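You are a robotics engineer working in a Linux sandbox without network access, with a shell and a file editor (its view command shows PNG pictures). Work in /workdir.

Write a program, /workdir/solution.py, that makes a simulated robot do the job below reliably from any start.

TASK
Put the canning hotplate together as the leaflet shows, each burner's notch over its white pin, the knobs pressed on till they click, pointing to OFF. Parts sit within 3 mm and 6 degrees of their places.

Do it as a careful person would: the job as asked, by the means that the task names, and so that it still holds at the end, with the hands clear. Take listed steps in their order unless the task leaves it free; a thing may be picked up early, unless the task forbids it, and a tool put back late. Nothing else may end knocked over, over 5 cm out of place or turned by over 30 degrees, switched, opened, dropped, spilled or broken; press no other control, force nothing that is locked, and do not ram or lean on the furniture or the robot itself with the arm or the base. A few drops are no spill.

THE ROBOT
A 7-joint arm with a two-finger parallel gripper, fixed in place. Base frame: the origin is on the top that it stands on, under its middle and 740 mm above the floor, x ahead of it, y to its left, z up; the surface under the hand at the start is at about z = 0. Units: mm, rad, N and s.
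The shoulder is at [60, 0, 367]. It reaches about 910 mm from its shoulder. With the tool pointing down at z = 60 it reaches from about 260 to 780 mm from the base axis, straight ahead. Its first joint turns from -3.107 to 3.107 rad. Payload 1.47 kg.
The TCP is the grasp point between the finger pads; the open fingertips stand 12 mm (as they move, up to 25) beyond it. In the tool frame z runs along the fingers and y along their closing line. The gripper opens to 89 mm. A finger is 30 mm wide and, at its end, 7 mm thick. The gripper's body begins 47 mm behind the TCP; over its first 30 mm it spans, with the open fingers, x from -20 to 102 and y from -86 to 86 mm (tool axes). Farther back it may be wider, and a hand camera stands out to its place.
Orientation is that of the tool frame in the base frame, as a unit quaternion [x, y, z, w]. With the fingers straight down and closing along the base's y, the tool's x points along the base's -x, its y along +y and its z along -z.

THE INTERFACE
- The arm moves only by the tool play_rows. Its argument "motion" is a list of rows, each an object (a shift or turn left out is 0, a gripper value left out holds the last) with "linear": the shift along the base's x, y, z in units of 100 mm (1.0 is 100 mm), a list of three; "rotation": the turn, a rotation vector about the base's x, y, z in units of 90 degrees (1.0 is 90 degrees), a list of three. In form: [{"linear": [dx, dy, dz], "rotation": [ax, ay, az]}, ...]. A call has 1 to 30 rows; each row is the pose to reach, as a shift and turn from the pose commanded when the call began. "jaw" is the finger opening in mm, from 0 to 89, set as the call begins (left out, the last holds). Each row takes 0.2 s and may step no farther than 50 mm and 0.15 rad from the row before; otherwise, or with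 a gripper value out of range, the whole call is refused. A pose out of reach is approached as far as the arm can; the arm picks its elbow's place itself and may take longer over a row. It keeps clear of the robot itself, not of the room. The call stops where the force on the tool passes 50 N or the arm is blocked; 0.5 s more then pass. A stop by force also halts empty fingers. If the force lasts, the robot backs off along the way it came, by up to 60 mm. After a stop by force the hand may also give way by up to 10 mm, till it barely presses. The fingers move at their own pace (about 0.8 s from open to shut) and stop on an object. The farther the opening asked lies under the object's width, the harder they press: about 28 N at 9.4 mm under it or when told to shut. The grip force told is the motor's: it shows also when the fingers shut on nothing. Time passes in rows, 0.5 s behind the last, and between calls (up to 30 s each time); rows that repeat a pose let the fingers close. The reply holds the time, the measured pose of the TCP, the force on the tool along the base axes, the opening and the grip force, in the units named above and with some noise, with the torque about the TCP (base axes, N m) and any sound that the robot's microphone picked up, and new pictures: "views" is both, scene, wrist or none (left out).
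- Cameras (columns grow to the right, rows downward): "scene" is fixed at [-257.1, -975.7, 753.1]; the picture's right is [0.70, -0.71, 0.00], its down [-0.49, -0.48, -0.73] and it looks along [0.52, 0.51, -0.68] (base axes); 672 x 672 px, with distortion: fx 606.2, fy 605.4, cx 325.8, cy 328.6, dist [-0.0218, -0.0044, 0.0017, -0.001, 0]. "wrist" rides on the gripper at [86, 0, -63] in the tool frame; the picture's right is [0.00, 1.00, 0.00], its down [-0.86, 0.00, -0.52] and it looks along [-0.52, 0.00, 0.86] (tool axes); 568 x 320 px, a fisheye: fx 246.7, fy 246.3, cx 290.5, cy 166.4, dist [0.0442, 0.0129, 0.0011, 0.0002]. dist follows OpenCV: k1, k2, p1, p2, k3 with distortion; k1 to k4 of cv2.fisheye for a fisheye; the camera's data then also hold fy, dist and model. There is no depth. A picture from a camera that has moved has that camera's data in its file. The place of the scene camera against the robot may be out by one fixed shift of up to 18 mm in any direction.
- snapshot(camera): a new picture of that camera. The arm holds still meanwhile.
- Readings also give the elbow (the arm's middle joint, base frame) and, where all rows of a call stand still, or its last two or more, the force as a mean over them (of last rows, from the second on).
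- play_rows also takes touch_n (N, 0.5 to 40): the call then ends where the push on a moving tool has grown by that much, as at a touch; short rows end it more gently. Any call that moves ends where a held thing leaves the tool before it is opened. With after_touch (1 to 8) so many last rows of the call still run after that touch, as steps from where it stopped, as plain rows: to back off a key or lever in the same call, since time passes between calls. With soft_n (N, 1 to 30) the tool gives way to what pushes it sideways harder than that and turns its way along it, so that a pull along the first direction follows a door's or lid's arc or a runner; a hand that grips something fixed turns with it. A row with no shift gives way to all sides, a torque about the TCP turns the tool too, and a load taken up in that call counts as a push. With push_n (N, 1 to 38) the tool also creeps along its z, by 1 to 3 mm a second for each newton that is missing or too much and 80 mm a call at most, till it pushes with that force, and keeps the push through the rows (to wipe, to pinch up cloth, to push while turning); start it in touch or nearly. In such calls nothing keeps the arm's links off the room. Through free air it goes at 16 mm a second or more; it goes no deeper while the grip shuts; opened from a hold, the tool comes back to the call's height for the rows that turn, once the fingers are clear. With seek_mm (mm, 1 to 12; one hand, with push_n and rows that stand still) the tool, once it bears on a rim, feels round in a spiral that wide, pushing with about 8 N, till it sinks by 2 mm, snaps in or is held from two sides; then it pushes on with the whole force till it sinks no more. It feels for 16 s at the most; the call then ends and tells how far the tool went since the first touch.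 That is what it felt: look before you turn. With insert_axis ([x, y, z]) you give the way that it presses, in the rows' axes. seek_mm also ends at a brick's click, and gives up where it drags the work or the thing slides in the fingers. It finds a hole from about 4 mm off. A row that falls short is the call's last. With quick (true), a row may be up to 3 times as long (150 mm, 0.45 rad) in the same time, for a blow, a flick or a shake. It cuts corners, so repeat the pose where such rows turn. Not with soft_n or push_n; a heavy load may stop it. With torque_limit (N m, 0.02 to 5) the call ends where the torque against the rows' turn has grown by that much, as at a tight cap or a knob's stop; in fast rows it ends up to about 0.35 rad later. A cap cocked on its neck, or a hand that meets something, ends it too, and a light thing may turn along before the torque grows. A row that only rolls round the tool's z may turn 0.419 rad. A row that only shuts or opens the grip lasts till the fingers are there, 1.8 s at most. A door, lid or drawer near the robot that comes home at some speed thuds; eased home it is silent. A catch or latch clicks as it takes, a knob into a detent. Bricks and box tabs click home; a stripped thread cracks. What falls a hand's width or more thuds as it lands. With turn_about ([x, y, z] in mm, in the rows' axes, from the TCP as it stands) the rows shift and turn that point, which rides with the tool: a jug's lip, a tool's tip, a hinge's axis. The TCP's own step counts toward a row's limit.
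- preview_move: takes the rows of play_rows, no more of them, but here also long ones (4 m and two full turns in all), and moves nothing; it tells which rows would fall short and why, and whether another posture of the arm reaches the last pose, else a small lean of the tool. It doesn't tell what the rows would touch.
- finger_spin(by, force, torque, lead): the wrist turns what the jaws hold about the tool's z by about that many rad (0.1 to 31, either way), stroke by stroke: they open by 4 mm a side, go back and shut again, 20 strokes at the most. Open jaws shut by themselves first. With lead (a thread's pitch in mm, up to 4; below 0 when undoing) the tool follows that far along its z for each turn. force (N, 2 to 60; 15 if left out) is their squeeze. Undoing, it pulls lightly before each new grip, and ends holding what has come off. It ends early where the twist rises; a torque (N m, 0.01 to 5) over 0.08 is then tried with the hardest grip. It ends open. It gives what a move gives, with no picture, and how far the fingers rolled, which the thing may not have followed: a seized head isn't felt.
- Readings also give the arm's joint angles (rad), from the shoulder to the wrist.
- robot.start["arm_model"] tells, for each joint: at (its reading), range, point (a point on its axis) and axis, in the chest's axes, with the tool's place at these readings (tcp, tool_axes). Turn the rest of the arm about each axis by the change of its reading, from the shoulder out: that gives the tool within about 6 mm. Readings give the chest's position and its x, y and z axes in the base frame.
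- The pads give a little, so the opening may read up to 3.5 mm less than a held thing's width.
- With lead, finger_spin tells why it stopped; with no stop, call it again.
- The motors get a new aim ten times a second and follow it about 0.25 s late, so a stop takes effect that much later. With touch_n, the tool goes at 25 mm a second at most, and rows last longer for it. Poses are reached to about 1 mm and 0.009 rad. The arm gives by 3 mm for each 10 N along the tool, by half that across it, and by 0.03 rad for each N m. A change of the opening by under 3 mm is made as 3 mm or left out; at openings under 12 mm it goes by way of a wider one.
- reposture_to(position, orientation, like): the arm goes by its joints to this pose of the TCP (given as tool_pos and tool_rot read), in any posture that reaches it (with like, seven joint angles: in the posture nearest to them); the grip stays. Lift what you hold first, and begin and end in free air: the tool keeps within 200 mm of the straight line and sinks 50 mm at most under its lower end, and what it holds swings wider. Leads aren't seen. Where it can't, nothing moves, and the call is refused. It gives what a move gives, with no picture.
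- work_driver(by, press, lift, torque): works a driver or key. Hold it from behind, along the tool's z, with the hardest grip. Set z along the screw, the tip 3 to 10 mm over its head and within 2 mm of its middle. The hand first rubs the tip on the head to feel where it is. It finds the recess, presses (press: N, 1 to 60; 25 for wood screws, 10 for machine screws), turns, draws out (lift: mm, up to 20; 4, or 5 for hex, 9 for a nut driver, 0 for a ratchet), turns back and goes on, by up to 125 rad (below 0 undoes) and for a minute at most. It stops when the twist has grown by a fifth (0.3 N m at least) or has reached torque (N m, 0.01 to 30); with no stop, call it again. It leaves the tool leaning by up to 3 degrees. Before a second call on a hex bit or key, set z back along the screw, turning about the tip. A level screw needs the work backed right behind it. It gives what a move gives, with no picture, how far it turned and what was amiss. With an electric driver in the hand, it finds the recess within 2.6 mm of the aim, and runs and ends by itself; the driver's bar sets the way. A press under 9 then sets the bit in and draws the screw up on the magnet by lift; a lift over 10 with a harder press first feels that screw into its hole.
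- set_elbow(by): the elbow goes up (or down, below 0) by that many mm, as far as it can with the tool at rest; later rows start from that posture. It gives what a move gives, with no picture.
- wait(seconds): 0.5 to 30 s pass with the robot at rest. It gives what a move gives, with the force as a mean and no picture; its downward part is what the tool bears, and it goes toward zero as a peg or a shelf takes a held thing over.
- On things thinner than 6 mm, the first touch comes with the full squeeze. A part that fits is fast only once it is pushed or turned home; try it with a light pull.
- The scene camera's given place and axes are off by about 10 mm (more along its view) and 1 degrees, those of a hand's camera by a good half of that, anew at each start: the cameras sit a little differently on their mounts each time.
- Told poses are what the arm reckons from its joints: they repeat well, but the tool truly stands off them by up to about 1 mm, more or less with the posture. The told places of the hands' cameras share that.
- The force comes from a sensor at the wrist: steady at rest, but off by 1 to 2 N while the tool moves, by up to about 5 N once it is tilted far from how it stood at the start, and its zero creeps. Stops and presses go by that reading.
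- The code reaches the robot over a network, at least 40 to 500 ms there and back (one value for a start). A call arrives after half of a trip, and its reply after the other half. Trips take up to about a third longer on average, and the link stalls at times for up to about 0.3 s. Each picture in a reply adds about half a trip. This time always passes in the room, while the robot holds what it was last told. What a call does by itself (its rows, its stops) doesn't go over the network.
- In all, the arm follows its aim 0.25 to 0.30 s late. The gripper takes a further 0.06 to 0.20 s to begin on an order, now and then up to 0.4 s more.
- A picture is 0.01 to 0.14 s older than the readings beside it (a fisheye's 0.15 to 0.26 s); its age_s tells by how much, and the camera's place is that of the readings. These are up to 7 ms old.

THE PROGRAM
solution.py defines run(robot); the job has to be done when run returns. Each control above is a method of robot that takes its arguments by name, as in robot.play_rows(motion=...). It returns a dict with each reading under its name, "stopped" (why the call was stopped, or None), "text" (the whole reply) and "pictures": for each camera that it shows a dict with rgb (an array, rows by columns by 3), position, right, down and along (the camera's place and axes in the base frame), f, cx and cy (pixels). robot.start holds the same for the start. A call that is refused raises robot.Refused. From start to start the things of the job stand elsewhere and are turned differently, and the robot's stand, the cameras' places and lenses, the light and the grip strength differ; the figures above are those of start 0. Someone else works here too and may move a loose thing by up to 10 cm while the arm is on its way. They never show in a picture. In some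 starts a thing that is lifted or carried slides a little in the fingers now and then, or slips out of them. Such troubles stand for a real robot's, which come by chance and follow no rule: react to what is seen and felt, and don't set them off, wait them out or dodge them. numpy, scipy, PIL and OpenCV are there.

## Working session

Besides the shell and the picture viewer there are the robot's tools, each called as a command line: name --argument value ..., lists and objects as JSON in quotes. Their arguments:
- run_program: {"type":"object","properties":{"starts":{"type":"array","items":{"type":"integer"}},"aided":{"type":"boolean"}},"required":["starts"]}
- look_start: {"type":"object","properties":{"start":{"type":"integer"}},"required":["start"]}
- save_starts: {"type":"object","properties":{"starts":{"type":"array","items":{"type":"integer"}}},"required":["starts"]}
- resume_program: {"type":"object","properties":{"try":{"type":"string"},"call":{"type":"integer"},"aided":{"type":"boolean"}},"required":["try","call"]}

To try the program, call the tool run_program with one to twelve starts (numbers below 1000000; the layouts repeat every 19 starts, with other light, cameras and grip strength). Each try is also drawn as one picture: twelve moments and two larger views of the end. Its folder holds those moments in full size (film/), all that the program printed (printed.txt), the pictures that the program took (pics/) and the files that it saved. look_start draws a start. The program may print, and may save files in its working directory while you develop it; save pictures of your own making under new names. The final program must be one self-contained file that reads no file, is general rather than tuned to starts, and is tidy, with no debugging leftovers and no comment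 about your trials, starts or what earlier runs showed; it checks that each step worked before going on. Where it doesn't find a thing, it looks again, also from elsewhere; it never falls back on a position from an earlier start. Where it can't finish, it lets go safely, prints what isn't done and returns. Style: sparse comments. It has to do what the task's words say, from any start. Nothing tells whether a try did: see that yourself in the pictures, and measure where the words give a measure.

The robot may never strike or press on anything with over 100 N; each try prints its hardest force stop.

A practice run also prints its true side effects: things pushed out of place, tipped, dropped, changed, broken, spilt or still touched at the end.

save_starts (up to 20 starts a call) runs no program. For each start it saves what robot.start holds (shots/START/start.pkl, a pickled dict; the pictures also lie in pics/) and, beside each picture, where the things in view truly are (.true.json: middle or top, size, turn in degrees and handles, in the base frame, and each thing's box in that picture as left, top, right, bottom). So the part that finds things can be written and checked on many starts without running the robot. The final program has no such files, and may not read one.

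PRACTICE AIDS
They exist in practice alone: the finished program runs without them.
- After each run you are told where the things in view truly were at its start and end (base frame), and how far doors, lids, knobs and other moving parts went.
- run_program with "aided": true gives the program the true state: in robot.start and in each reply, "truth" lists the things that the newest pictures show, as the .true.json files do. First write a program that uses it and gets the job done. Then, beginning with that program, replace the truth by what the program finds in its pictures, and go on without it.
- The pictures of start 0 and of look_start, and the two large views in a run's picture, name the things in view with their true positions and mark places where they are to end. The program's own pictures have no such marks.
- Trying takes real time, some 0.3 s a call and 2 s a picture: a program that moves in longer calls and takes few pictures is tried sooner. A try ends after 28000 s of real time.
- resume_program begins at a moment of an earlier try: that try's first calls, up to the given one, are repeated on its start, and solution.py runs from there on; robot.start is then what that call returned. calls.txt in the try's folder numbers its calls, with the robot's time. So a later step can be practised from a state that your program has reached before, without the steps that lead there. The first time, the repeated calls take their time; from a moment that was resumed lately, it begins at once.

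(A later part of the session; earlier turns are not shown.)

```bash
cd /workdir; cat src/00_head.py src/10_geom.py src/20_view.py src/25_room.py
```

```text
"""Assembles the canning hotplate: drip rings, burner heads, caps, pan supports, knobs."""
from collections import namedtuple
from contextlib import suppress
from functools import cache, cached_property
from itertools import pairwise, product

import cv2
import numpy as np
from scipy.ndimage import median_filter, uniform_filter1d
from scipy.spatial import ConvexHull
from scipy.spatial.transform import Rotation

UP = np.array([0., 0., 1.])
DEG = np.pi / 180


# ---------------------------------------------------------------- poses

def rot(vector):
    return Rotation.from_rotvec(vector).as_matrix()


def rotvec(T):
    return Rotation.from_matrix(T[..., :3, :3]).as_rotvec()


def pose(position=(0, 0, 0), turn=(0, 0, 0)):
    T = np.eye(4)
    T[:3, :3], T[:3, 3] = rot(turn), position
    return T


def upright(x, y, z, yaw=0.):
    return pose((x, y, z), (0, 0, yaw))


def spun(yaw):
    return upright(0, 0, 0, yaw)


def inv(T):
    return np.linalg.inv(T)


def apply(T, points):
    return np.asarray(points, float) @ T[:3, :3].T + T[:3, 3]


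def raised(T, height):
    return pose(UP * height) @ T


def nudged(T, step):
    return T @ pose(step[:3], step[3:6])


def offset(T, other):
    D = inv(T) @ other
    return np.r_[D[:3, 3], rotvec(D)]


def norm(v):
    return np.linalg.norm(v, axis=-1)


def unit(v):
    return v / (norm(v)[..., None] + 1e-12)


def distance(A, B):
    return norm(A[:3, 3] - B[:3, 3])


def angle(A, B):
    return norm(offset(A, B)[3:])


def wrap(a, period=2 * np.pi):
    return (a + period / 2) % period - period / 2


def heading(T):
    return np.arctan2(T[1, 0] - T[0, 1], T[0, 0] + T[1, 1])


def tilt(T):
    return np.arccos(np.clip(T[2, 2], -1, 1))


def around(angles, radius=1., z=0.):
    return np.stack(np.broadcast_arrays(radius * np.cos(angles), radius * np.sin(angles), z), -1)


def circle(radius, z, count):
    return around(np.arange(count) * 2 * np.pi / count, radius, z)


def fingertip(width):
    """How far the fingertips stand beyond the TCP: the fingers swing on an arc."""
    return np.sqrt(55 ** 2 - ((width - 18) / 2) ** 2) - 30


def tool_pose(reply):
    return pose(reply["tool_pos"], Rotation.from_quat(reply["tool_rot"]).as_rotvec())


# ---------------------------------------------------------------- pictures

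class Solid:
    """A convex body: its faces, and points along its edges with the two faces that meet there."""

    def __init__(self, corners, spacing=3.):
        self.corners = corners = np.asarray(corners, float)
        hull = ConvexHull(corners)
        self.planes = np.unique(hull.equations.round(4), axis=0)
        normals, samples = hull.equations[:, :3], []
        for i, k in product(range(len(normals)), range(3)):
            j = hull.neighbors[i, k]
            if j > i and normals[i] @ normals[j] < 0.9999:
                a, b = corners[np.delete(hull.simplices[i], k)]
                count = max(1, round(norm(b - a) / spacing))
                samples += [(a + (b - a) * (n + .5) / count, b - a, normals[i], normals[j]) for n in range(count)]
        self.points, self.tangents, self.left, self.right = np.array(samples).transpose(1, 0, 2)

    def outline(self, eye):
        sight = eye - self.points
        keep = ((self.left * sight).sum(1) > 0) != ((self.right * sight).sum(1) > 0)
        outward = unit(np.cross(self.tangents[keep], sight[keep]))
        sign = np.sign((outward * (self.left + self.right)[keep]).sum(1))
        return self.points[keep], outward * sign[:, None]

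    def entry(self, eye, points, margin=0.):
        """Where the sight lines enter the body: 1 is at the point, infinity is never."""
        rate = (points - eye) @ self.planes[:, :3].T
        t = (margin - self.planes[:, :3] @ eye - self.planes[:, 3]) / np.where(rate == 0, 1e-9, rate)
        enter, leave = np.where(rate < 0, t, 0).max(1), np.where(rate >= 0, t, np.inf).min(1)
        return np.where(enter < leave, enter, np.inf)


def block(xs, ys, zs, spacing=3.):
    return Solid(list(product(xs, ys, zs)), spacing)


def lathe(profile, at=(0, 0, 0), sides=48):
    return Solid(np.vstack([circle(r / np.cos(np.pi / sides), z, sides) for r, z in profile]) + at)


def finger_boxes(width):
    """Extents along x, y and z, in the tool frame, of the parts of both fingers."""
    tip = fingertip(width)
    parts = ((15, 0, 7, -18, 0), (15, 0, 12, -42, -18), (17, 4, 26, -62, -38), (17, 4, 40, -75, -55))
    return [((-x, x), (side * (width / 2 + inner), side * (width / 2 + outer)), (tip + back, tip + front))
            for x, inner, outer, back, front in parts for side in (-1, 1)]


class View:
    """A wrist picture, with the camera's told place corrected by the error of its mount."""

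    def __init__(self, reply, mount):
        picture = reply["pictures"]["wrist"]
        self.image = picture["rgb"].astype(np.float32)
        axes = np.array([picture["right"], picture["down"], picture["along"]]).T
        self.told = pose(picture["position"], rotvec(axes))
        self.camera = self.told @ mount
        self.focal = np.array([picture["f"], picture["fy"]])
        self.centre = np.array([picture["cx"], picture["cy"]])
        self.bend = np.r_[1, picture["dist"]][::-1]
        self.tool = tool_pose(reply)
        self.fingers = [block(*box, spacing=99) for box in finger_boxes(reply["width"])]

    @property
    def eye(self):
        return self.camera[:3, 3]

    def project(self, points, camera=None):
        q = apply(inv(self.camera if camera is None else camera), points)
        theta = np.arctan2(norm(q[..., :2]), q[..., 2])
        return unit(q[..., :2]) * (theta * np.polyval(self.bend, theta ** 2))[..., None] * self.focal + self.centre

    def colours(self, pixels):
        grid = pixels.astype(np.float32)
        return np.maximum(cv2.remap(self.image, grid, None, cv2.INTER_CUBIC, borderMode=cv2.BORDER_REPLICATE), 0)

    def framed(self, pixels, border=4):
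        size = np.array(self.image.shape[1::-1])
        inside = ((pixels > border) & (pixels < size - 1 - border)).all(-1)
        return inside & (norm((pixels - self.centre) / self.focal) < 1.08)

    def shows(self, points, others=()):
        """Which points lie in the picture, clear of the fingers and not behind the other things."""
        seen = self.framed(self.project(points))
        for solids, T, depth in [(self.fingers, self.tool, 9.)] + list(others):
            eye, local = apply(inv(T), self.eye), apply(inv(T), points)
            for solid in solids:
                seen &= solid.entry(eye, local, 1.) > depth
        return seen

    def flat(self, height, middle, half, step):
        """The picture laid out on a level plane: the points, their colours and which of them are seen."""
        grid = np.arange(-half, half + step / 2, step)
        points = np.stack(np.meshgrid(middle[0] + grid, middle[1] + grid, [height], indexing="ij"), -1)[:, :, 0]
        pixels = self.project(points)
        free = np.ones(self.image.shape[:2], np.float32)
        for solid in self.fingers:
            corners = self.project(apply(self.tool, np.vstack([solid.corners, solid.points])))
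            cv2.fillConvexPoly(free, cv2.convexHull(corners.astype(np.int32)), 0)
        free = cv2.remap(cv2.erode(free, np.ones((5, 5))), pixels.astype(np.float32), None, cv2.INTER_NEAREST)
        return points, self.colours(pixels), self.framed(pixels, 2) & (free > 0)


def darkness(rgb):
    return -np.log(rgb.max(-1) + 25)


def redness(rgb):
    return np.log((rgb[..., 0] + 15) / (rgb[..., 1] + 15))


def yellowness(rgb):
    return 2 * (rgb[..., 1] - rgb[..., 2]) / (rgb[..., 1] + rgb[..., 2] + 30)


def ruddiness(rgb):
    """Sets red paint off from wood, even where glare pales it."""
    return redness(rgb) - yellowness(rgb)


def find_edges(view, shape, T, reach, others=()):
    """For the shape's edge points in sight: the nearest fitting edge in the picture, across each."""
    points, outward, toned = shape.edges(apply(inv(T), view.eye))
    seen = view.shows(apply(T, points), others)
    points, outward, toned = points[seen], outward[seen], toned[seen]
    if not len(points):
        return points, np.zeros((0, 2)), np.zeros(0), np.zeros(0)
    pixels = view.project(apply(T, points))
    normals = unit(view.project(apply(T, points + outward)) - pixels)
    steps = np.arange(-reach - 2, reach + 2.1, .5)
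    colours = view.colours(pixels[:, None] + normals[:, None] * steps[:, None])
    light = colours ** 2.2  # the lens blurs in linear light
    slope = norm(light[:, 4:] - light[:, :-4])
    before, middle, after = slope[:, 1:-3], slope[:, 2:-2], slope[:, 3:-1]
    contrast = norm(colours[:, 7:-1] - colours[:, 1:-7])
    strength = contrast / (contrast + 50) * ((middle >= before) & (middle > after) & (contrast > 15))
    if shape.tone:
        tone = shape.tone(colours)
        strength *= np.where(toned[:, None], np.clip((tone[:, :-8] - tone[:, 8:]) / .5, 0, 1), 1)
    best = np.arange(len(points)), np.argmax(strength * np.exp(-.5 * (steps[4:-4] / reach) ** 2), 1)
    fine = (before - after)[best] / np.minimum((before - 2 * middle + after)[best], -1e-6) / 4
    gap = steps[4:-4][best[1]] + np.clip(fine, -.5, .5)
    return points, normals, (pixels * normals).sum(1) + gap, np.minimum(strength[best] / .5, 1)


def misfit(view, T, found, camera=None):
    points, normals, levels, _ = found
    return (view.project(apply(T, points), camera) * normals).sum(1) - levels


def descend(residuals, weights, sigma, x, scale):
    """Reweighted Gauss-Newton steps on edge residuals (px), with a prior of sigma round x = 0."""
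    for _ in range(3):
        r = residuals(x)
        J = np.array([residuals(x + h) - r for h in np.eye(len(x)) * 1e-4]).T / 1e-4
        w = weights / (1 + (r / scale) ** 2) ** 2
        x = x - np.linalg.solve(J.T * w @ J + np.diag(sigma ** -2), J.T @ (w * r) + x / sigma ** 2)
    return x


def fit(shape, T, views, slack, reaches=(8, 5, 3, 2, 2), others=(), anchor=None):
    """Moves the shape onto its edges in the views. Returns its pose and the share of its edges that match.

    slack tells by how much (mm and degrees) it may be off from T, along and about the anchor's axes."""
    anchor = T if anchor is None else anchor
    rest, sigma = inv(anchor) @ T, np.r_[slack[:3], np.multiply(slack[3:], DEG), .3]
    x, match = np.zeros(7), 0.
    for reach in reaches:
        found = [find_edges(view, shape, T, reach, others) for view in views]
        strength = np.concatenate([f[3] for f in found])
        if len(strength) < 6:
            return anchor @ rest, 0.

        def residuals(x):  # x[6] is the blur that makes a thing look larger or smaller
            return np.concatenate([misfit(view, nudged(anchor, x) @ rest, f) for view, f in zip(views, found)]) + x[6]

        weights = np.concatenate([f[3] * min(3, 150 / max(len(f[3]), 1)) for f in found])
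        x = descend(residuals, weights, sigma, x, .6 * reach)
        T = nudged(anchor, x) @ rest
        match = np.mean((np.abs(residuals(x)) < 1.2) & (strength > .3))
    return T, match


def match_of(found):
    return found[1]


def polar_grid(reach, step):
    grid = np.arange(-int(reach / step), int(reach / step) + 1) * step
    return grid[:, None] + 1j * grid


def mean_over(values, inner, outer, step, harmonic=0):
    """At each point, the mean of the values over a ring round it."""
    grid = polar_grid(outer, step)
    kernel = (np.abs(grid) >= inner) & (np.abs(grid) <= outer)
    kernel = kernel / kernel.sum() * np.exp(-1j * harmonic * np.angle(grid))
    total = cv2.filter2D(values.real.astype(np.float32), -1, kernel.real)
    return total - cv2.filter2D(values.imag.astype(np.float32), -1, kernel.imag) if harmonic else total


def roundness(colours, radius, step):
    """At each point, how well the edges round it follow a circle of that radius."""
    gradient = cv2.Sobel(colours, -1, 0, 1) + 1j * cv2.Sobel(colours, -1, 1, 0)
    squares = (gradient ** 2).sum(-1)
    return mean_over(squares / (np.abs(squares) + 50 ** 2), radius - 2, radius + 2, step, 2)


def peaks(score, threshold, apart, most):
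    score = score.astype(np.float32)
    top = (score > threshold) & (score == cv2.dilate(score, np.ones((2 * apart + 1,) * 2)))
    return sorted(map(tuple, np.argwhere(top)), key=lambda at: -score[at])[:most]


# ---------------------------------------------------------------- room to move

def box(T, xs, ys, zs):
    low, high = np.sort([xs, ys, zs]).T
    return inv(T @ pose((low + high) / 2)), (high - low) / 2, None


def post(T, radius, zs, bore=None):
    bore = -radius if bore is None else bore
    half = np.array([radius - bore, radius, zs[1] - zs[0]]) / 2
    return inv(T @ pose(UP * np.mean(zs))), half, (radius + bore) / 2


def floor(height):
    return box(np.eye(4), (-2000, 2000), (-2000, 2000), (-400, height))


def gaps_to(obstacle, points):
    T, half, radius = obstacle
    gaps = np.abs(apply(T, points))
    if radius is not None:
        gaps[..., 0], gaps[..., 1] = np.abs(norm(gaps[..., :2]) - radius), 0
    gaps -= half
    return norm(np.maximum(gaps, 0)) + np.minimum(gaps.max(-1), 0)


def clearance(frames, points, obstacles, enough=40.):
    """For each frame, the least distance from the obstacles of the points that ride with it."""
    frames = np.asarray(frames)
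    least = np.full(len(frames), enough)
    for group in (points[norm(points) < 75], points[norm(points) >= 75]):
        if len(group):
            middle = group.mean(0)
            middles, size = frames[:, :3, :3] @ middle + frames[:, :3, 3], norm(group - middle).max()
            world = group @ frames[:, :3, :3].transpose(0, 2, 1) + frames[:, None, :3, 3]
            for obstacle in obstacles:
                near = gaps_to(obstacle, middles) < size + least
                least[near] = np.minimum(least[near], gaps_to(obstacle, world[near]).min(1))
    return least


def skin(extents, spacing):
    """Points on the faces of a box."""
    axes = [np.linspace(a, b, int(abs(b - a) / spacing) + 2) for a, b in extents]
    points = np.array(list(product(*axes)))
    return points[(np.abs(points[:, :, None] - np.array(extents)) < 1e-6).any((1, 2))]


@cache
def hand_points(*widths):
    """The fingers at these openings, and with some room to spare the camera, the gripper and the wrist."""
    body = [((20, 108), (-36, 36), (-104, -41)), ((-42, 42), (-58, 58), (-150, -66)),
            ((-52, 52), (-52, 52), (-290, -150))]
    fingers = [skin(extents, 6 if i < 4 else 12) for width in widths for i, extents in enumerate(finger_boxes(width))]
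    return np.vstack(fingers + [skin(extents, 26) for extents in body])


def hand(yaw, lean=0.):
    """Fingers down and the camera on the side of yaw, leaning so that the fingers point to that side."""
    return spun(yaw) @ pose(turn=(0, -lean, 0)) @ pose(turn=(np.pi, 0, 0))


STAND = [box(np.eye(4), (-150, 136), (-130, 200), (55, 100)), post(upright(60, 0, 0), 70, (100, 450))]
```

```bash
cd /workdir; cat src/30_parts.py
```

```text
# ---------------------------------------------------------------- the things

STEP = 1.5  # mm to a cell of a picture laid out flat
DEGREES = np.arange(360) * DEG
Grip = namedtuple("Grip", "entry held cost")  # the tool in the part's frame, before and after the fingers shut


class Shape:
    """A thing with its origin under its middle: convex solids, a tone that sets it off, and marks on it."""
    tone, solids = None, ()

    def marks(self, eye):
        return []

    def edges(self, eye):
        groups = []
        for solid in self.solids if self.tone else ():
            points, outward = solid.outline(eye)
            free = np.ones(len(points), bool)
            for other, step in product(self.solids, (.2, 1.5)):
                if other is not solid:
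                    free &= np.isinf(other.entry(eye, points + outward * step))
            groups.append((points[free], outward[free], np.ones(free.sum(), bool)))
        for points, tangents in self.marks(eye):
            groups.append((points, unit(np.cross(tangents, eye - points)), np.zeros(len(points), bool)))
        return [np.concatenate(column) for column in zip(*groups)]


class Hotplate(Shape):
    """Origin on its top, midway between the burners; x points to its back. It is known by its grommets."""
    tone = staticmethod(darkness)
    HEIGHT, PITCH = 58, 64.5
    seats = np.array([[0, 86., 0], [0, -86., 0]])
    stems = seats + (-111, 0, 0)

    def __init__(self):
        corners = [(x, y, 0) for x, y in product((-self.PITCH, self.PITCH), repeat=2)]
        self.grommets = np.vstack([seat + corners for seat in self.seats])
        self.solids = [lathe([(9.4, 0), (8.4, 5)], at, 24) for at in self.grommets]
        self.body = [lathe([(28.5, 0), (28.5, 12)], at, 16) for at in self.seats]
        self.body.append(block((-145, 85), (-180, 180), (-45, -3), 999))

    def bulk(self, T):
        """Its body and what stands on it, the table under it and the leaflet behind it."""
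        things = [box(T, (-145, 85), (-180, 180), (-self.HEIGHT, 0)),
                  box(T, (-2000, 2000), (-2000, 2000), (-400, -self.HEIGHT)),
                  box(T @ pose((122, 0, -self.HEIGHT), (0, 20 * DEG, 0)), (0, 60), (-242, 242), (0, 285))]
        for places, radius, height in ((self.seats, 28.5, 12), (self.stems, 3, 14), (self.grommets, 9, 5)):
            things += [post(T @ pose(at), radius, (0, height)) for at in places]
        return things


class Part(Shape):
    """width: between the pads. drop: how far over its place it is clear of it. symmetry: equal ways round.
    sag: how much lower it may come to hang in the fingers.
    rests: how it may lie after a fall: its turn about its axis (None: as seen), its tip, and in how many directions.
    steepest: leaning farther, it is first set upright by its rim, which is at the height rim_at."""
    name, radius, height, width, drop, symmetry, sag = "", 0, 0, 0, 0, 1, 8
    rests, steepest, rim_at = [], 18 * DEG, None
    tilt_slack, yaw_slack, least_score, least_match = 2, .01, .6, .7

    def bulk(self, T):
        return [post(T, self.radius, (0, self.height))]

    def in_the_way(self):
        """What of it the fingers must not touch."""
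        return []

    def grip(self, at, yaw, lean, depth, cost=0., slant=(0, 0, 0)):
        """The pads shut on the point, with their tips that far beyond it. Coming at a slant, they tip the part."""
        held = hand(yaw, lean * DEG) @ pose(UP * (depth - fingertip(self.width)))
        return Grip(pose(at, np.multiply(slant, DEG)) @ held, pose(at) @ held, cost + (lean / 25) ** 2)

    @cached_property
    def grips(self):
        grips = self.possible_grips()
        room = clearance([g.held for g in grips], hand_points(self.width), self.in_the_way() + [floor(0)])
        return [g for g, spare in zip(grips, room) if spare > 1.4]

    @cached_property
    def points(self):
        return np.vstack([solid.points[::3] for solid in self.solids])

    def guesses(self, view, level, middle, half, loosely=False):
        """Poses at which it may stand on that level, the likeliest first."""
        points, colours, seen = view.flat(level + self.sighted_at, middle, half + 1.5 * self.radius, STEP)
        score, yaw = self.likeness(colours, seen)
        yaw, least = np.broadcast_to(yaw, seen.shape), self.least_score / (3 if loosely else 1)
        return [upright(*points[at][:2], level, yaw[at]) for at in peaks(score * seen, least, 12, 3)]

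    def likeness(self, colours, seen):
        tone, r = self.tone(colours), self.radius
        contrast = mean_over(tone, 0, r - 2, STEP) - mean_over(tone, r + 4, r + 10, STEP)
        hue = mean_over(self.coloured(colours), .5 * r, r - 2, STEP)
        return np.clip(contrast / .4, 0, 1) * hue * (.3 + roundness(colours, r, STEP)), 0.

    def colour_share(self, T, view):
        points = apply(T, self.face)
        return np.mean(self.coloured(view.colours(view.project(points[None]))) & view.shows(points))

    def settle(self, T, views, slack=None, **options):
        """Its pose near T, and how well the views bear it out."""
        slack = (8, 8, 2, self.tilt_slack, self.tilt_slack, 8) if slack is None else slack
        return fit(self, T, views, (*slack[:5], min(slack[5], self.yaw_slack)), **options)

    def agreement(self, T, view, others=()):
        return fit(self, T, [view], (.1,) * 6, (2,), others)[1]

    def first_fit(self, guess, view, others):
        return self.settle(guess, [view], others=others)

    def middle(self, T):
        return apply(T, UP * self.height / 2)

    def foot(self, T):
        return np.r_[self.middle(T)[:2], apply(T, self.points)[:, 2].min()]

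    def resting(self, T, foot):
        return pose(foot - self.foot(T)) @ T

    def way_up(self, T, views):
        return T

    def fallen_fit(self, guess, views, others):
        """Tries the ways in which it may have come to lie, upright among them."""
        def fitted(T, reaches):
            return fit(self, T, views, (8, 8, 2 * len(views), 8, 8, 20), reaches, others, pose(self.middle(T)))

        foot = self.foot(guess)
        starts = [self.first_fit(self.resting(np.eye(4), foot), views[-1], others)[0], guess]
        for turn, tip, count in self.rests:
            for way in np.arange(count) * 2 * np.pi / count:
                yaw = heading(guess) - way if turn is None else turn * DEG
                starts.append(self.resting(spun(way) @ pose(turn=(0, tip * DEG, 0)) @ spun(yaw), foot))
        rough = sorted((fitted(T, (12, 6, 3)) for T in starts), key=match_of)
        T, match = max((fitted(T, (5, 3, 2, 2)) for T, _ in rough[-4:]), key=match_of)
        T = self.way_up(T, views)
        if tilt(T) < self.steepest:
            return self.settle(self.first_fit(T, views[-1], others)[0], views, others=others)
        return fitted(T, (3, 2))[0], match

    def rim_grips(self, T):
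        """For a fallen part: poses of the tool across its rim that keep off the ground, and their costs."""
        rim, axis, width = apply(T, UP * self.rim_at), T[:3, 2], 2 * self.radius
        ways = list(product((0, np.pi), (-28, -20, -10, 0, 15, 30, 45, 60), (-10.5, -6, 0, 6, 10.5), (1, 3, 5, 8)))
        level = [hand(np.arctan2(axis[1], axis[0]) + side, lean * DEG)
                 @ pose((aside, 0, depth - fingertip(width))) for side, lean, aside, depth in ways]
        tools = np.vstack([pose(rim, axis * turn * DEG) @ level for turn in range(-90, 90, 10)])
        costs = np.tile([(aside / 10) ** 2 + (8 - depth) ** 2 / 25 for *_, aside, depth in ways], 18)
        free = clearance(tools, hand_points(width, width + 14), [floor(self.foot(T)[2])]) > 1.3
        return tools[free], costs[free]


class Ring(Part):
    name, radius, height, width, drop, symmetry = "drip ring", 58, 16, 5, 21, 24
    tilt_slack, least_score, least_match = 1, .52, .6
    rests, steepest = [(0, 15, 6), (0, 35, 10)], 70 * DEG

    def __init__(self):
        self.solids = [lathe([(31, 0), (58, 5.5), (58, 16)])]
        self.sighted_at, self.face = 16, circle(44, 4, 24)

    def marks(self, eye):
        hole = circle(30.9, 1, 72)
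        hole = hole[norm((hole + (eye - hole) * 15 / (eye[2] - 1))[:, :2]) < 54]
        points = np.vstack([circle(56.4, 16, 60), circle(57.9, 16, 60), hole])
        if unit(eye - UP * 16)[2] < .25:  # edge on, it would match any straight line
            points = points[:0]
        return [(points, np.cross(UP, points))]

    def coloured(self, rgb):
        return np.abs(redness(rgb)) < .33

    def likeness(self, colours, seen):
        return roundness(colours, 56.5, STEP), 0.

    def bulk(self, T):
        return [post(T, 58, (0, 5)), post(T, 58, (0, 16), 55)]

    def possible_grips(self):
        return [self.grip((56, 0, 12), yaw * DEG, lean, 4 - abs(lean) / 4, abs(lean) / 10 + slant / 8, (0, slant, 0))
                for yaw, lean, slant in product((-90, 90), (-8, 0, 8), (0, 6, 13, 20))]


class Disc(Part):
    """A head or cap. Its outline is much the same upside down, so its face has to tell which way up it is."""

    def way_up(self, T, views):
        over = T @ pose(UP * 2 * self.rim_at, (np.pi, 0, 0))
        sides = [(unit(apply(inv(T), view.eye) - UP * self.rim_at)[2], view) for view in views]
        votes = [side * self.topness(T if side > 0 else over, view) for side, view in sides if abs(side) > .6]
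        say('      votes', self.name, round(tilt(T) / DEG), np.round(votes, 2).tolist())  # DEV
        return over if sum(votes) < 0 and abs(T[2, 2]) > .5 else T


class Head(Disc):
    """Its notch lies along x, midway between two of the flame slots, which are 15 degrees apart."""
    tone = staticmethod(yellowness)
    height, drop, rim_at = 22, 10, 16
    rests = [(0, 38, 8), (0, 90, 8), (0, 180, 1)]

    def __init__(self, size, radius):
        self.name, self.radius, self.width = size + " burner head", radius, 2 * radius
        self.solids = [lathe([(radius, 10), (radius, 22)]), lathe([(9.8, 0), (9.8, 10)], sides=24)]
        self.sighted_at, self.face = 17, circle(.75 * radius, 22, 25)

    def coloured(self, rgb):
        return (yellowness(rgb) > .3) & (redness(rgb) < .6)

    def bulk(self, T):
        """Slimmer than it is: the fingers that bring its cap end right beside it."""
        return [post(T, self.radius - 4, (0, self.height - 2))]

    def possible_grips(self):
        return [self.grip(UP * self.rim_at, yaw * DEG, lean, depth, (2.5 - depth) / 4 + .4 * abs(np.sin(yaw * DEG)))
                for yaw, lean, depth in product(range(0, 360, 15), (-24, -12, 0, 12, 24), (2.5, .5, -1.5))
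                if abs(wrap(yaw, 180)) <= 60]

    def rim(self, T, view):
        """For each degree round its top: whether it is in sight, how it stands out, and the phase of the slots."""
        band = apply(T, around(DEGREES, self.radius - np.arange(1.3, 4, .5)[:, None], self.height))
        tones, seen = np.log(view.colours(view.project(band)).mean(0) + 30), view.shows(band[2])
        change = tones - median_filter(tones, (45, 1), mode="wrap")
        return seen, norm(change), np.clip(change[:, :2].mean(1), -.3, .3) * np.exp(24j * DEGREES)

    def topness(self, T, view):
        """Only its top has slots."""
        slots = np.abs(uniform_filter1d(self.rim(T, view)[2], 45, mode="wrap"))
        return np.log(np.median(slots) / .008 + .05)

    def notch(self, T, views):
        """The turn from T to the notch, set right by the slots, and how clearly the notch shows."""
        gaps, slots, weight = np.zeros(360), 0., np.full(360, .3)
        for view in views:
            seen, change, phases = self.rim(T, view)
            seen = seen / (norm(view.eye - T[:3, 3]) / 150) ** 2
            gaps += seen * median_filter(change, int(5 / self.radius / DEG), mode="wrap")
            slots += seen @ phases
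            weight += seen
        gaps = uniform_filter1d(gaps / weight, int(5 / self.radius / DEG), mode="wrap")
        best = DEGREES[np.argmax(gaps)]
        rival = gaps[np.abs(wrap(DEGREES - best)) > 25 * DEG].max()
        return wrap(best + wrap(np.angle(slots) / 24 - best, 15 * DEG)), gaps.max() / (rival + .02)

    def settle(self, T, views, slack=None, **options):
        T, match = super().settle(T, views, slack, **options)
        turn, clarity = self.notch(T, views)
        if slack is not None and (clarity < 1.5 or abs(turn) < 7 * DEG):
            turn = wrap(turn, 15 * DEG) * min(1, slack[5] / 3)
        return T @ spun(turn), match


class Cap(Disc):
    tone = staticmethod(darkness)
    height, drop, symmetry, rim_at = 16, 6, 24, 9.7
    rests = [(0, 90, 8), (0, 180, 1)]

    def __init__(self, size, radius):
        self.name, self.radius, self.width = size + " burner cap", radius, 2 * radius
        self.solids = [lathe([(radius, 6), (radius, 13.6), (radius * .6, 15.3), (1, 16)]),
                       lathe([(.44 * radius, 0), (.44 * radius, 6)], sides=24)]
        self.sighted_at, self.face = 10, circle(.7 * radius, 15, 24)

    def marks(self, eye):
        crease = circle(self.radius, 13.6, 32)
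        crease = crease[crease[:, :2] @ eye[:2] > self.radius * (self.radius + .4 * eye[2])]
        return [(crease, np.cross(UP, crease))] if eye[2] > 0 else []

    def topness(self, T, view):
        """Its top is smooth, while the stub under it shows as a circle."""
        rays = apply(T, around(DEGREES[::10, None], np.arange(0, .8 * self.radius, .5), 13.6))
        tones = uniform_filter1d(np.log(view.colours(view.project(rays)).mean(-1) + 30), 2, axis=0, mode="wrap")
        kinks = np.abs(tones[:, 6:] + tones[:, :-6] - 2 * tones[:, 3:-3]).max(1)
        return np.log(.19 / (np.median(kinks) + .01))

    def coloured(self, rgb):
        return (np.ptp(rgb, axis=-1) < 20 + .2 * rgb.mean(-1)) & (rgb.mean(-1) < 150)

    def possible_grips(self):
        return [self.grip(UP * self.rim_at, 0, lean, 3.2 - abs(lean) / 7) for lean in (-24, -12, 0, 12, 24)]


class Support(Part):
    tone = staticmethod(darkness)
    name, radius, height, width, drop, symmetry, sag = "pan support", 96, 48, 5.8, 5, 4, 50
    tilt_slack, yaw_slack, least_score = 5, 8, .4
    rests, steepest = [(None, 14, 6), (None, 30, 8)], 60 * DEG
    coloured = Cap.coloured

    def __init__(self):
        p = Hotplate.PITCH
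        quarter = [block((p - 3.45, p + 3.45), (-p - 3.45, p + 3.45), (31, 38.9)),
                   lathe([(2.5, 0), (4, 1.3), (4, 31)], (p, p, 0), 16), block((34.2, 68), (-2.75, 2.75), (36.8, 48))]
        self.solids = [Solid(apply(spun(k * np.pi / 2), s.corners), 4) for s in quarter for k in range(4)]
        self.sighted_at = 35
        self.face = np.array([apply(spun(k * np.pi / 2), (p, y, 35)) for k in range(4) for y in range(-60, 61, 12)])

    def likeness(self, colours, seen):
        thin = cv2.morphologyEx(darkness(colours), cv2.MORPH_TOPHAT, np.ones((13, 13)))
        thin = (np.minimum(thin, .6) / .6 * seen).astype(np.float32)
        yaws, scores = np.arange(0, 90, 2) * DEG, []
        for yaw in yaws:
            grid = polar_grid(105, STEP) * np.exp(-1j * yaw)
            beside = np.abs(np.maximum(np.abs(grid.real), np.abs(grid.imag)) - Hotplate.PITCH)
            bars, gaps = beside < 2.5, (beside > 10) & (beside < 13)
            scores.append(cv2.filter2D(thin, -1, bars / bars.sum() - gaps / gaps.sum()))
        return np.max(scores, 0), yaws[np.argmax(scores, 0)]

    def bulk(self, T):
        return [box(T, *zip(s.corners.min(0), s.corners.max(0))) for s in self.solids]

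    def in_the_way(self):
        return self.bulk(np.eye(4))[:8]

    def possible_grips(self):
        ways = product((40, 44, 48), (0, np.pi), range(-40, 41, 10), (7, 3, 0), (-12, 0, 12))
        return [self.grip((r, 0, 42.5), yaw, lean, depth, (r - 44) / 10 + (7 - depth) / 6 + abs(slant) / 2,
                          (slant, 0, 0)) for r, yaw, lean, depth, slant in ways]


class Knob(Part):
    """Its white stripe lies along x."""
    tone = staticmethod(ruddiness)
    name, radius, height, width, drop, rim_at = "knob", 17, 26, 11.8, 12, 3
    tilt_slack, yaw_slack, least_score = 10, 20, .4
    rests, steepest = [(90, 118, 10), (0, 93, 10)], 45 * DEG

    def __init__(self):
        fin = [(sx * x, sy * y, z) for sx, sy in product((-1, 1), repeat=2)
               for x, y, z in ((15.8, 5.7, 4), (15.8, 5.7, 24.7), (14.5, 4.4, 26.2))]
        self.solids = [lathe([(17, 0), (17, 4.5), (14, 8.2)]), Solid(fin, 2)]
        self.sighted_at, self.face = 10, circle(11, 8, 24)
        self.stripe = np.arange(4, 14.1, 1.5)[:, None] * (1, 0, 0) + UP * 26.2

    def coloured(self, rgb):
        return ruddiness(rgb) > .25

    def marks(self, eye):
        return [(self.stripe + (0, y, 0), self.stripe * (1, 0, 0)) for y in (-1.5, 1.5) if eye[2] > 60]

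    def in_the_way(self):
        return [post(np.eye(4), 17, (0, 5)), post(np.eye(4), 14.5, (0, 8.2))]

    def possible_grips(self):
        return [self.grip((0, 0, 19), yaw, lean, depth, (8.5 - depth) / 3.5 + .4 * abs(slant), (slant, 0, 0))
                for yaw, lean, depth, slant in product((0, np.pi), range(-32, 33, 8), (8.5, 6.5, 4.5, 2.5, .5),
                                                       (-10, -5, 0, 5, 10))]

    def silhouettes(self, middle, view):
        """For many turns and leans: the pose at which it covers the red patch best, and how well."""
        eye, (_, colours, seen) = view.eye - middle, view.flat(middle[2], middle, 52, 1.)
        red = (np.clip((ruddiness(colours) - .2) * 6, -1, 1) * seen).astype(np.float32)
        layers = [(solid.corners, 1) for solid in self.solids] + [(list(product((3.5, 15.5), (-1.2, 1.2), [26.2])), -2)]
        for lean, yaw in product([np.zeros(3), *circle(12 * DEG, 0, 6), *circle(24 * DEG, 0, 12)], DEGREES[::15]):
            T, mask = pose(turn=lean) @ upright(0, 0, -self.height / 2, yaw), np.zeros((81, 81), np.float32)
            for corners, weight in layers:
                corners = apply(T, corners)
                cast = corners - (corners - eye) * corners[:, 2:] / (corners[:, 2:] - eye[2])
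                cv2.fillConvexPoly(mask, cv2.convexHull(np.int32((cast[:, 1::-1] + 40) * 16)), weight, shift=4)
            _, score, _, (y, x) = cv2.minMaxLoc(cv2.matchTemplate(red, mask, cv2.TM_CCORR))
            yield pose(middle + (x - 12, y - 12, 0)) @ T, score

    def first_fit(self, guess, view, others):
        starts = sorted(self.silhouettes(self.middle(guess), view), key=match_of)[-4:]
        return max((self.settle(T, [view], reaches=(4, 3, 2, 2), others=others) for T, _ in starts), key=match_of)
```

```bash
cd /workdir; cat src/40_arm.py src/50_find.py
```

```text
# ---------------------------------------------------------------- the arm

FOLDED = 3.1  # the elbow's joint is not bent farther than this


class Trouble(Exception):
    """A step did not work."""


class PlateMoved(Trouble):
    """The hotplate has to be found anew."""


class Chain:
    """The arm's kinematics, for many poses at once."""

    def __init__(self, start):
        model = start["arm_model"]
        chest = pose(start["chest position"], rotvec(np.array(start["chest axes"]).T))
        self.at, self.limits = np.array(model["at"]), np.array(model["range"])
        self.points, self.axes = apply(chest, model["point"]), unit(model["axis"] @ chest[:3, :3].T)
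        self.tool = chest @ pose(model["tcp"], rotvec(np.array(model["tool_axes"]).T))
        self.base = self.points[0] * (1, 1, 0)

    def azimuth(self, points):
        return np.arctan2(points[..., 1] - self.base[1], points[..., 0] - self.base[0])

    def outward(self, T):
        return around(self.azimuth(T[:3, 3]))

    def forward(self, joints):
        T, points, axes = np.tile(np.eye(4), (len(joints), 1, 1)), [], []
        for point, axis, change in zip(self.points, self.axes, (joints - self.at).T):
            points.append(T[:, :3, :3] @ point + T[:, :3, 3])
            axes.append(T[:, :3, :3] @ axis)
            link = np.tile(np.eye(4), (len(joints), 1, 1))
            link[:, :3, :3] = rot(change[:, None] * axis)
            link[:, :3, 3] = point - link[:, :3, :3] @ point
            T = T @ link
        return T @ self.tool, np.stack(points, 1), np.stack(axes, 1)

    def solve(self, tools):
        """Joint angles with the elbow up, and by how many mm they miss."""
        tools = np.asarray(tools)
        azimuth = self.azimuth(tools[:, :3, 3] - 247 * tools[:, :3, 2])
        like = np.tile([0, .2, 0, 2.2, 0, .8, 0], (len(tools), 1))
        like[:, 0], like[:, 6] = azimuth, wrap(azimuth - np.arctan2(tools[:, 1, 0], tools[:, 0, 0]))
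        joints = like.copy()
        for step in range(24):
            now, points, axes = self.forward(joints)
            error = np.c_[(tools - now)[:, :3, 3] / 300, rotvec(tools @ inv(now))][..., None]
            Jt = np.concatenate([np.cross(axes, now[:, None, :3, 3] - points) / 300, axes], 2)
            J = Jt.transpose(0, 2, 1)
            back = Jt @ inv(J @ Jt + 3e-4 * np.eye(6))
            pull = (like - joints)[..., None] * np.array([0, 0, .3, 0, .15, 0, 0])[:, None] * (step < 18)
            change = (back @ (error - J @ pull) + pull)[..., 0]
            change /= np.maximum(1, np.abs(change).max(1, keepdims=True) / .4)
            joints = np.clip(joints + change, *self.limits.T)
        return joints, 300 * norm(error[..., 0])

    def strain(self, tools):
        """0 for an easy pose, about 1 near the end of a joint's travel, infinite out of reach."""
        joints, miss = self.solve(tools)
        spare = np.c_[(2.92 - np.abs(joints[:, 6])) / .6, (joints[:, 3] - .6) / .5, (FOLDED - joints[:, 3]) / .15,
                      (1.3 - np.abs(joints[:, 2])) / 1., (1.9 - np.abs(joints[:, 4])) / 1.4,
                      np.abs(joints[:, 5]) / .4 + .2]
        return np.where((miss < 1) & (spare.min(1) > 0), np.maximum(1 - spare, 0) ** 2 @ (1, 1, 3, 1, 1, 1), np.inf)

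    def wrists(self, tools):
        return self.forward(self.solve(tools)[0])[1][:, 5]

    def roll(self, T):
        """The hand's turn about the vertical, from the direction of the arm."""
        return wrap(heading(T @ pose(turn=(np.pi, 0, 0))) - self.azimuth(T[:3, 3]))

    def bowed(self, ends, bow):
        """Poses between two postures, as many as a swing round the base needs, and that much farther out."""
        count = max(int(abs(ends[1, 0] - ends[0, 0]) / (60 * DEG)), bool(bow))
        shares = np.linspace(0, 1, count + 2)[1:-1]
        tools = self.forward(ends[0] + shares[:, None] * (ends[1] - ends[0]))[0] if count else []
        return [pose(self.outward(T) * bow * np.sin(np.pi * share)) @ T for T, share in zip(tools, shares)]

    def path(self, postures):
        """The tool's poses as the joints go straight from each posture to the next."""
        per_rad = (45, 40, 25, 30, 20, 20, 10)
        steps = [np.linspace(a, b, int(norm((b - a) * per_rad)) + 2) for a, b in pairwise(postures)]
        return self.forward(np.vstack(steps))[0]


def line(A, B, step):
    """Poses along the straight line from A to B, at most step mm apart."""
    count = int(max(distance(A, B) / step, angle(A, B) / .1)) + 1
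    return [nudged(A, offset(A, B) * share) for share in np.arange(1, count + 1) / count]


class Arm:
    """Short moves are rows. Long ones go by the joints, since rows let the elbow wander off."""

    def __init__(self, robot):
        self.robot, self.reply, self.chain = robot, robot.start, Chain(robot.start)
        self.clicks, self.balked = 0, []  # the clicks heard so far, and poses that could not be got to

    @property
    def tool(self):
        return tool_pose(self.reply)

    @property
    def width(self):
        return self.reply["width"]

    def call(self, control, **arguments):
        """Returns why the call stopped early, if it did."""
        try:
            self.reply = control(**arguments)
        except self.robot.Refused as refusal:
            say('REFUSED', refusal)  # DEV
            return f"refused: {refusal}"
        self.clicks += any(row.startswith("heard") and "snap" in row for row in self.reply["text"].splitlines())
        if 'heard' in self.reply['text']: say('heard', extra(self.reply))  # DEV
        return self.reply["stopped"]

    def hold(self, rows=1, **options):
        return self.call(self.robot.play_rows, motion=[{}] * rows, **options)

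    def play(self, poses, **options):
        for first in range(0, len(poses), 30):
            here = self.tool
            rows = [{"linear": ((T - here)[:3, 3] / 100).tolist(),
                     "rotation": (rotvec(T @ inv(here)) / (np.pi / 2)).tolist()} for T in poses[first:first + 30]]
            if stopped := self.call(self.robot.play_rows, motion=rows, **options):
                return stopped
        return self.short_of(poses[-1])

    def short_of(self, goal):
        return "out of reach" if distance(self.tool, goal) > 6 or angle(self.tool, goal) > .06 else None

    def glide(self, goal, step, **options):
        return self.play(line(self.tool, goal, step) + [goal], **options)

    def swing(self, goal, posture):
        t0, q0 = self.reply['t'], np.array(self.reply['joint angles'])  # DEV
        stopped = self.call(self.robot.reposture_to, position=goal[:3, 3].tolist(), like=posture.tolist(),
                            orientation=Rotation.from_matrix(goal[:3, :3]).as_quat().tolist())
        if stopped or abs(posture - self.reply['joint angles']).max() > .2 or self.reply['t'] - t0 - np.abs(posture - q0).max() / .9 > 4: say('SWING', stopped, self.reply['t'] - t0, q0, posture, self.reply['joint angles'])  # DEV
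        if stopped and stopped.startswith("refused"):
            return self.play(self.chain.path([np.array(self.reply["joint angles"]), posture])[1:])
        return stopped or self.short_of(goal)

    def route(self, goal, points, obstacles, margin=16.):
        """Poses and postures up, across and down to the goal: the shortest way that keeps the points clear."""
        chain, here, now = self.chain, self.tool, np.array(self.reply["joint angles"])
        ends, room = np.array([here, goal]), clearance([here, goal], points, obstacles)
        folded = chain.solve(ends)[0][:, 3] > 2.85
        ways = product((0, 25, 50, 80, 120, 170, 230), (0, -60, 60, -130, 130), (0, 35, 80) if folded.any() else (0,))
        ways = sorted(ways, key=lambda way: 2 * way[0] + .7 * abs(way[1]) + way[2])
        best, least = None, margin / 2
        for way in [None] * int(norm((goal - here)[:2, 3]) < 180) + ways:
            stations = [goal]
            if way:
                rise, bow, out = way
                first, last = [pose(chain.outward(T) * out * near + UP * (ends[:, 2, 3].max() + rise - T[2, 3])) @ T
                               for T, near in zip(ends, folded)]
                stations = [first] * int(distance(here, first) > 3) + chain.bowed(chain.solve([first, last])[0], bow)
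                stations += [last] * int(distance(last, goal) > 3) + [goal]
            postures, miss = chain.solve(stations)
            if miss.max() > 1.5 or postures[:, 3].max() > FOLDED + .02:
                continue
            probes = chain.path([now, *postures])
            needed = np.minimum((room - 3 + .15 * norm(probes[:, None, :3, 3] - ends[:, :3, 3])).min(1), margin)
            lack = (needed - clearance(probes, points, obstacles, margin)).max()
            if lack < least:
                best, least = list(zip(stations, postures)), lack
                if lack <= 0:
                    break
        return best

    def go(self, goal, points, obstacles):
        stopped = "there is no free way"
        for _ in range(3):
            if route := self.route(goal, points, obstacles):
                stopped = next(filter(None, (self.swing(*station) for station in route)), None)
                break
            say('NO ROUTE')  # DEV
            if self.glide(raised(self.tool, 50), 25):
                break
        if stopped:
            self.balked.append(goal)
        return stopped


# ---------------------------------------------------------------- finding things in pictures

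def ground_ahead(view, height):
    along = view.camera[:3, 2]
    return view.eye + along * (height - view.eye[2]) / along[2]


def find_hotplate(view, shape):
    """Matches the grommets' pattern, whose size tells how far off it is."""
    step = 1.5
    points, colours, seen = view.flat(shape.HEIGHT + 2, ground_ahead(view, shape.HEIGHT), 420, step)
    dark = darkness(colours)
    score = mean_over(dark, 5, 9, step) - np.maximum(mean_over(dark, 12, 17, step), mean_over(dark, 0, 3, step) - .3)
    spots = np.array([points[at] for at in peaks(score * seen, .35, 6, 30)]).reshape(-1, 3) @ (1, 1j, 0)
    pattern = shape.grommets @ (1, 1j, 0)
    best, least = None, 2.6 * 6
    for (a, b), (p, q) in product(product(spots, repeat=2), ((pattern[1], pattern[6]), (pattern[0], pattern[6]),
                                                             (pattern[1], pattern[7]), (pattern[0], pattern[7]))):
        turn = (b - a) / (q - p)
        if .75 < abs(turn) < 1.3:
            origin = a - turn * p
            gaps = np.abs((origin + turn * pattern)[:, None] - spots).min(1)
            cost = np.where(gaps < 6, gaps / 4, 6).sum()
            if cost < least:
                sight = (origin.real, origin.imag, shape.HEIGHT + 2) - view.eye
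                best, least = upright(*view.eye + sight / abs(turn) - 2 * UP, np.angle(turn)), cost
    return None if best is None else facing(view, best)


def facing(view, T):
    """The hotplate's pose turned the right way round: at the front its top goes on past the grommets."""
    def strip(xs):
        points = apply(T, list(product(xs, range(-168, 169, 8), [0])))
        return view.colours(view.project(points[None]))[0][view.shows(points)]

    top, front, back = strip((-78, -70, 70, 78)), strip(range(-138, -95, 6)), strip(range(138, 95, -6))
    if not len(top):
        return None
    unlike = [np.r_[norm(side - np.median(top, 0)), [70] * 20].mean() for side in (front, back)]
    return T @ spun(np.pi * np.argmin(unlike))


def calibrate(shape, T, views):
    """The hotplate's pose and the error of the camera's mount, from views of its grommets."""
    sigma = np.array([20, 20, 5, .3 * DEG, .3 * DEG, 5 * DEG, 6, 6, 12, DEG, DEG, DEG])
    x, seen_at = np.zeros(12), []
    for view in views:
        near = find_hotplate(view, shape)
        if near is not None and angle(near, T) < 20 * DEG:
            near, match = fit(shape, near, [view], (8, 8, 8, 2, 2, 2), (5, 4, 3, 2))
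            seen_at += [(view, near)] * int(match > .6)
    if len(seen_at) < 4:
        return T, np.eye(4), 0.
    for scale in (30, 5, 1.5, 1, 1):
        found = [find_edges(view, shape, near, 2) for view, near in seen_at]

        def residuals(x):
            return np.concatenate([misfit(view, nudged(T, x), f, nudged(view.told, x[6:]))
                                   for (view, _), f in zip(seen_at, found)])

        x = descend(residuals, np.concatenate([f[3] for f in found]), sigma, x, scale)
    return nudged(T, x), pose(x[6:9], x[9:]), np.mean(np.abs(residuals(x)) < 1.2)
```

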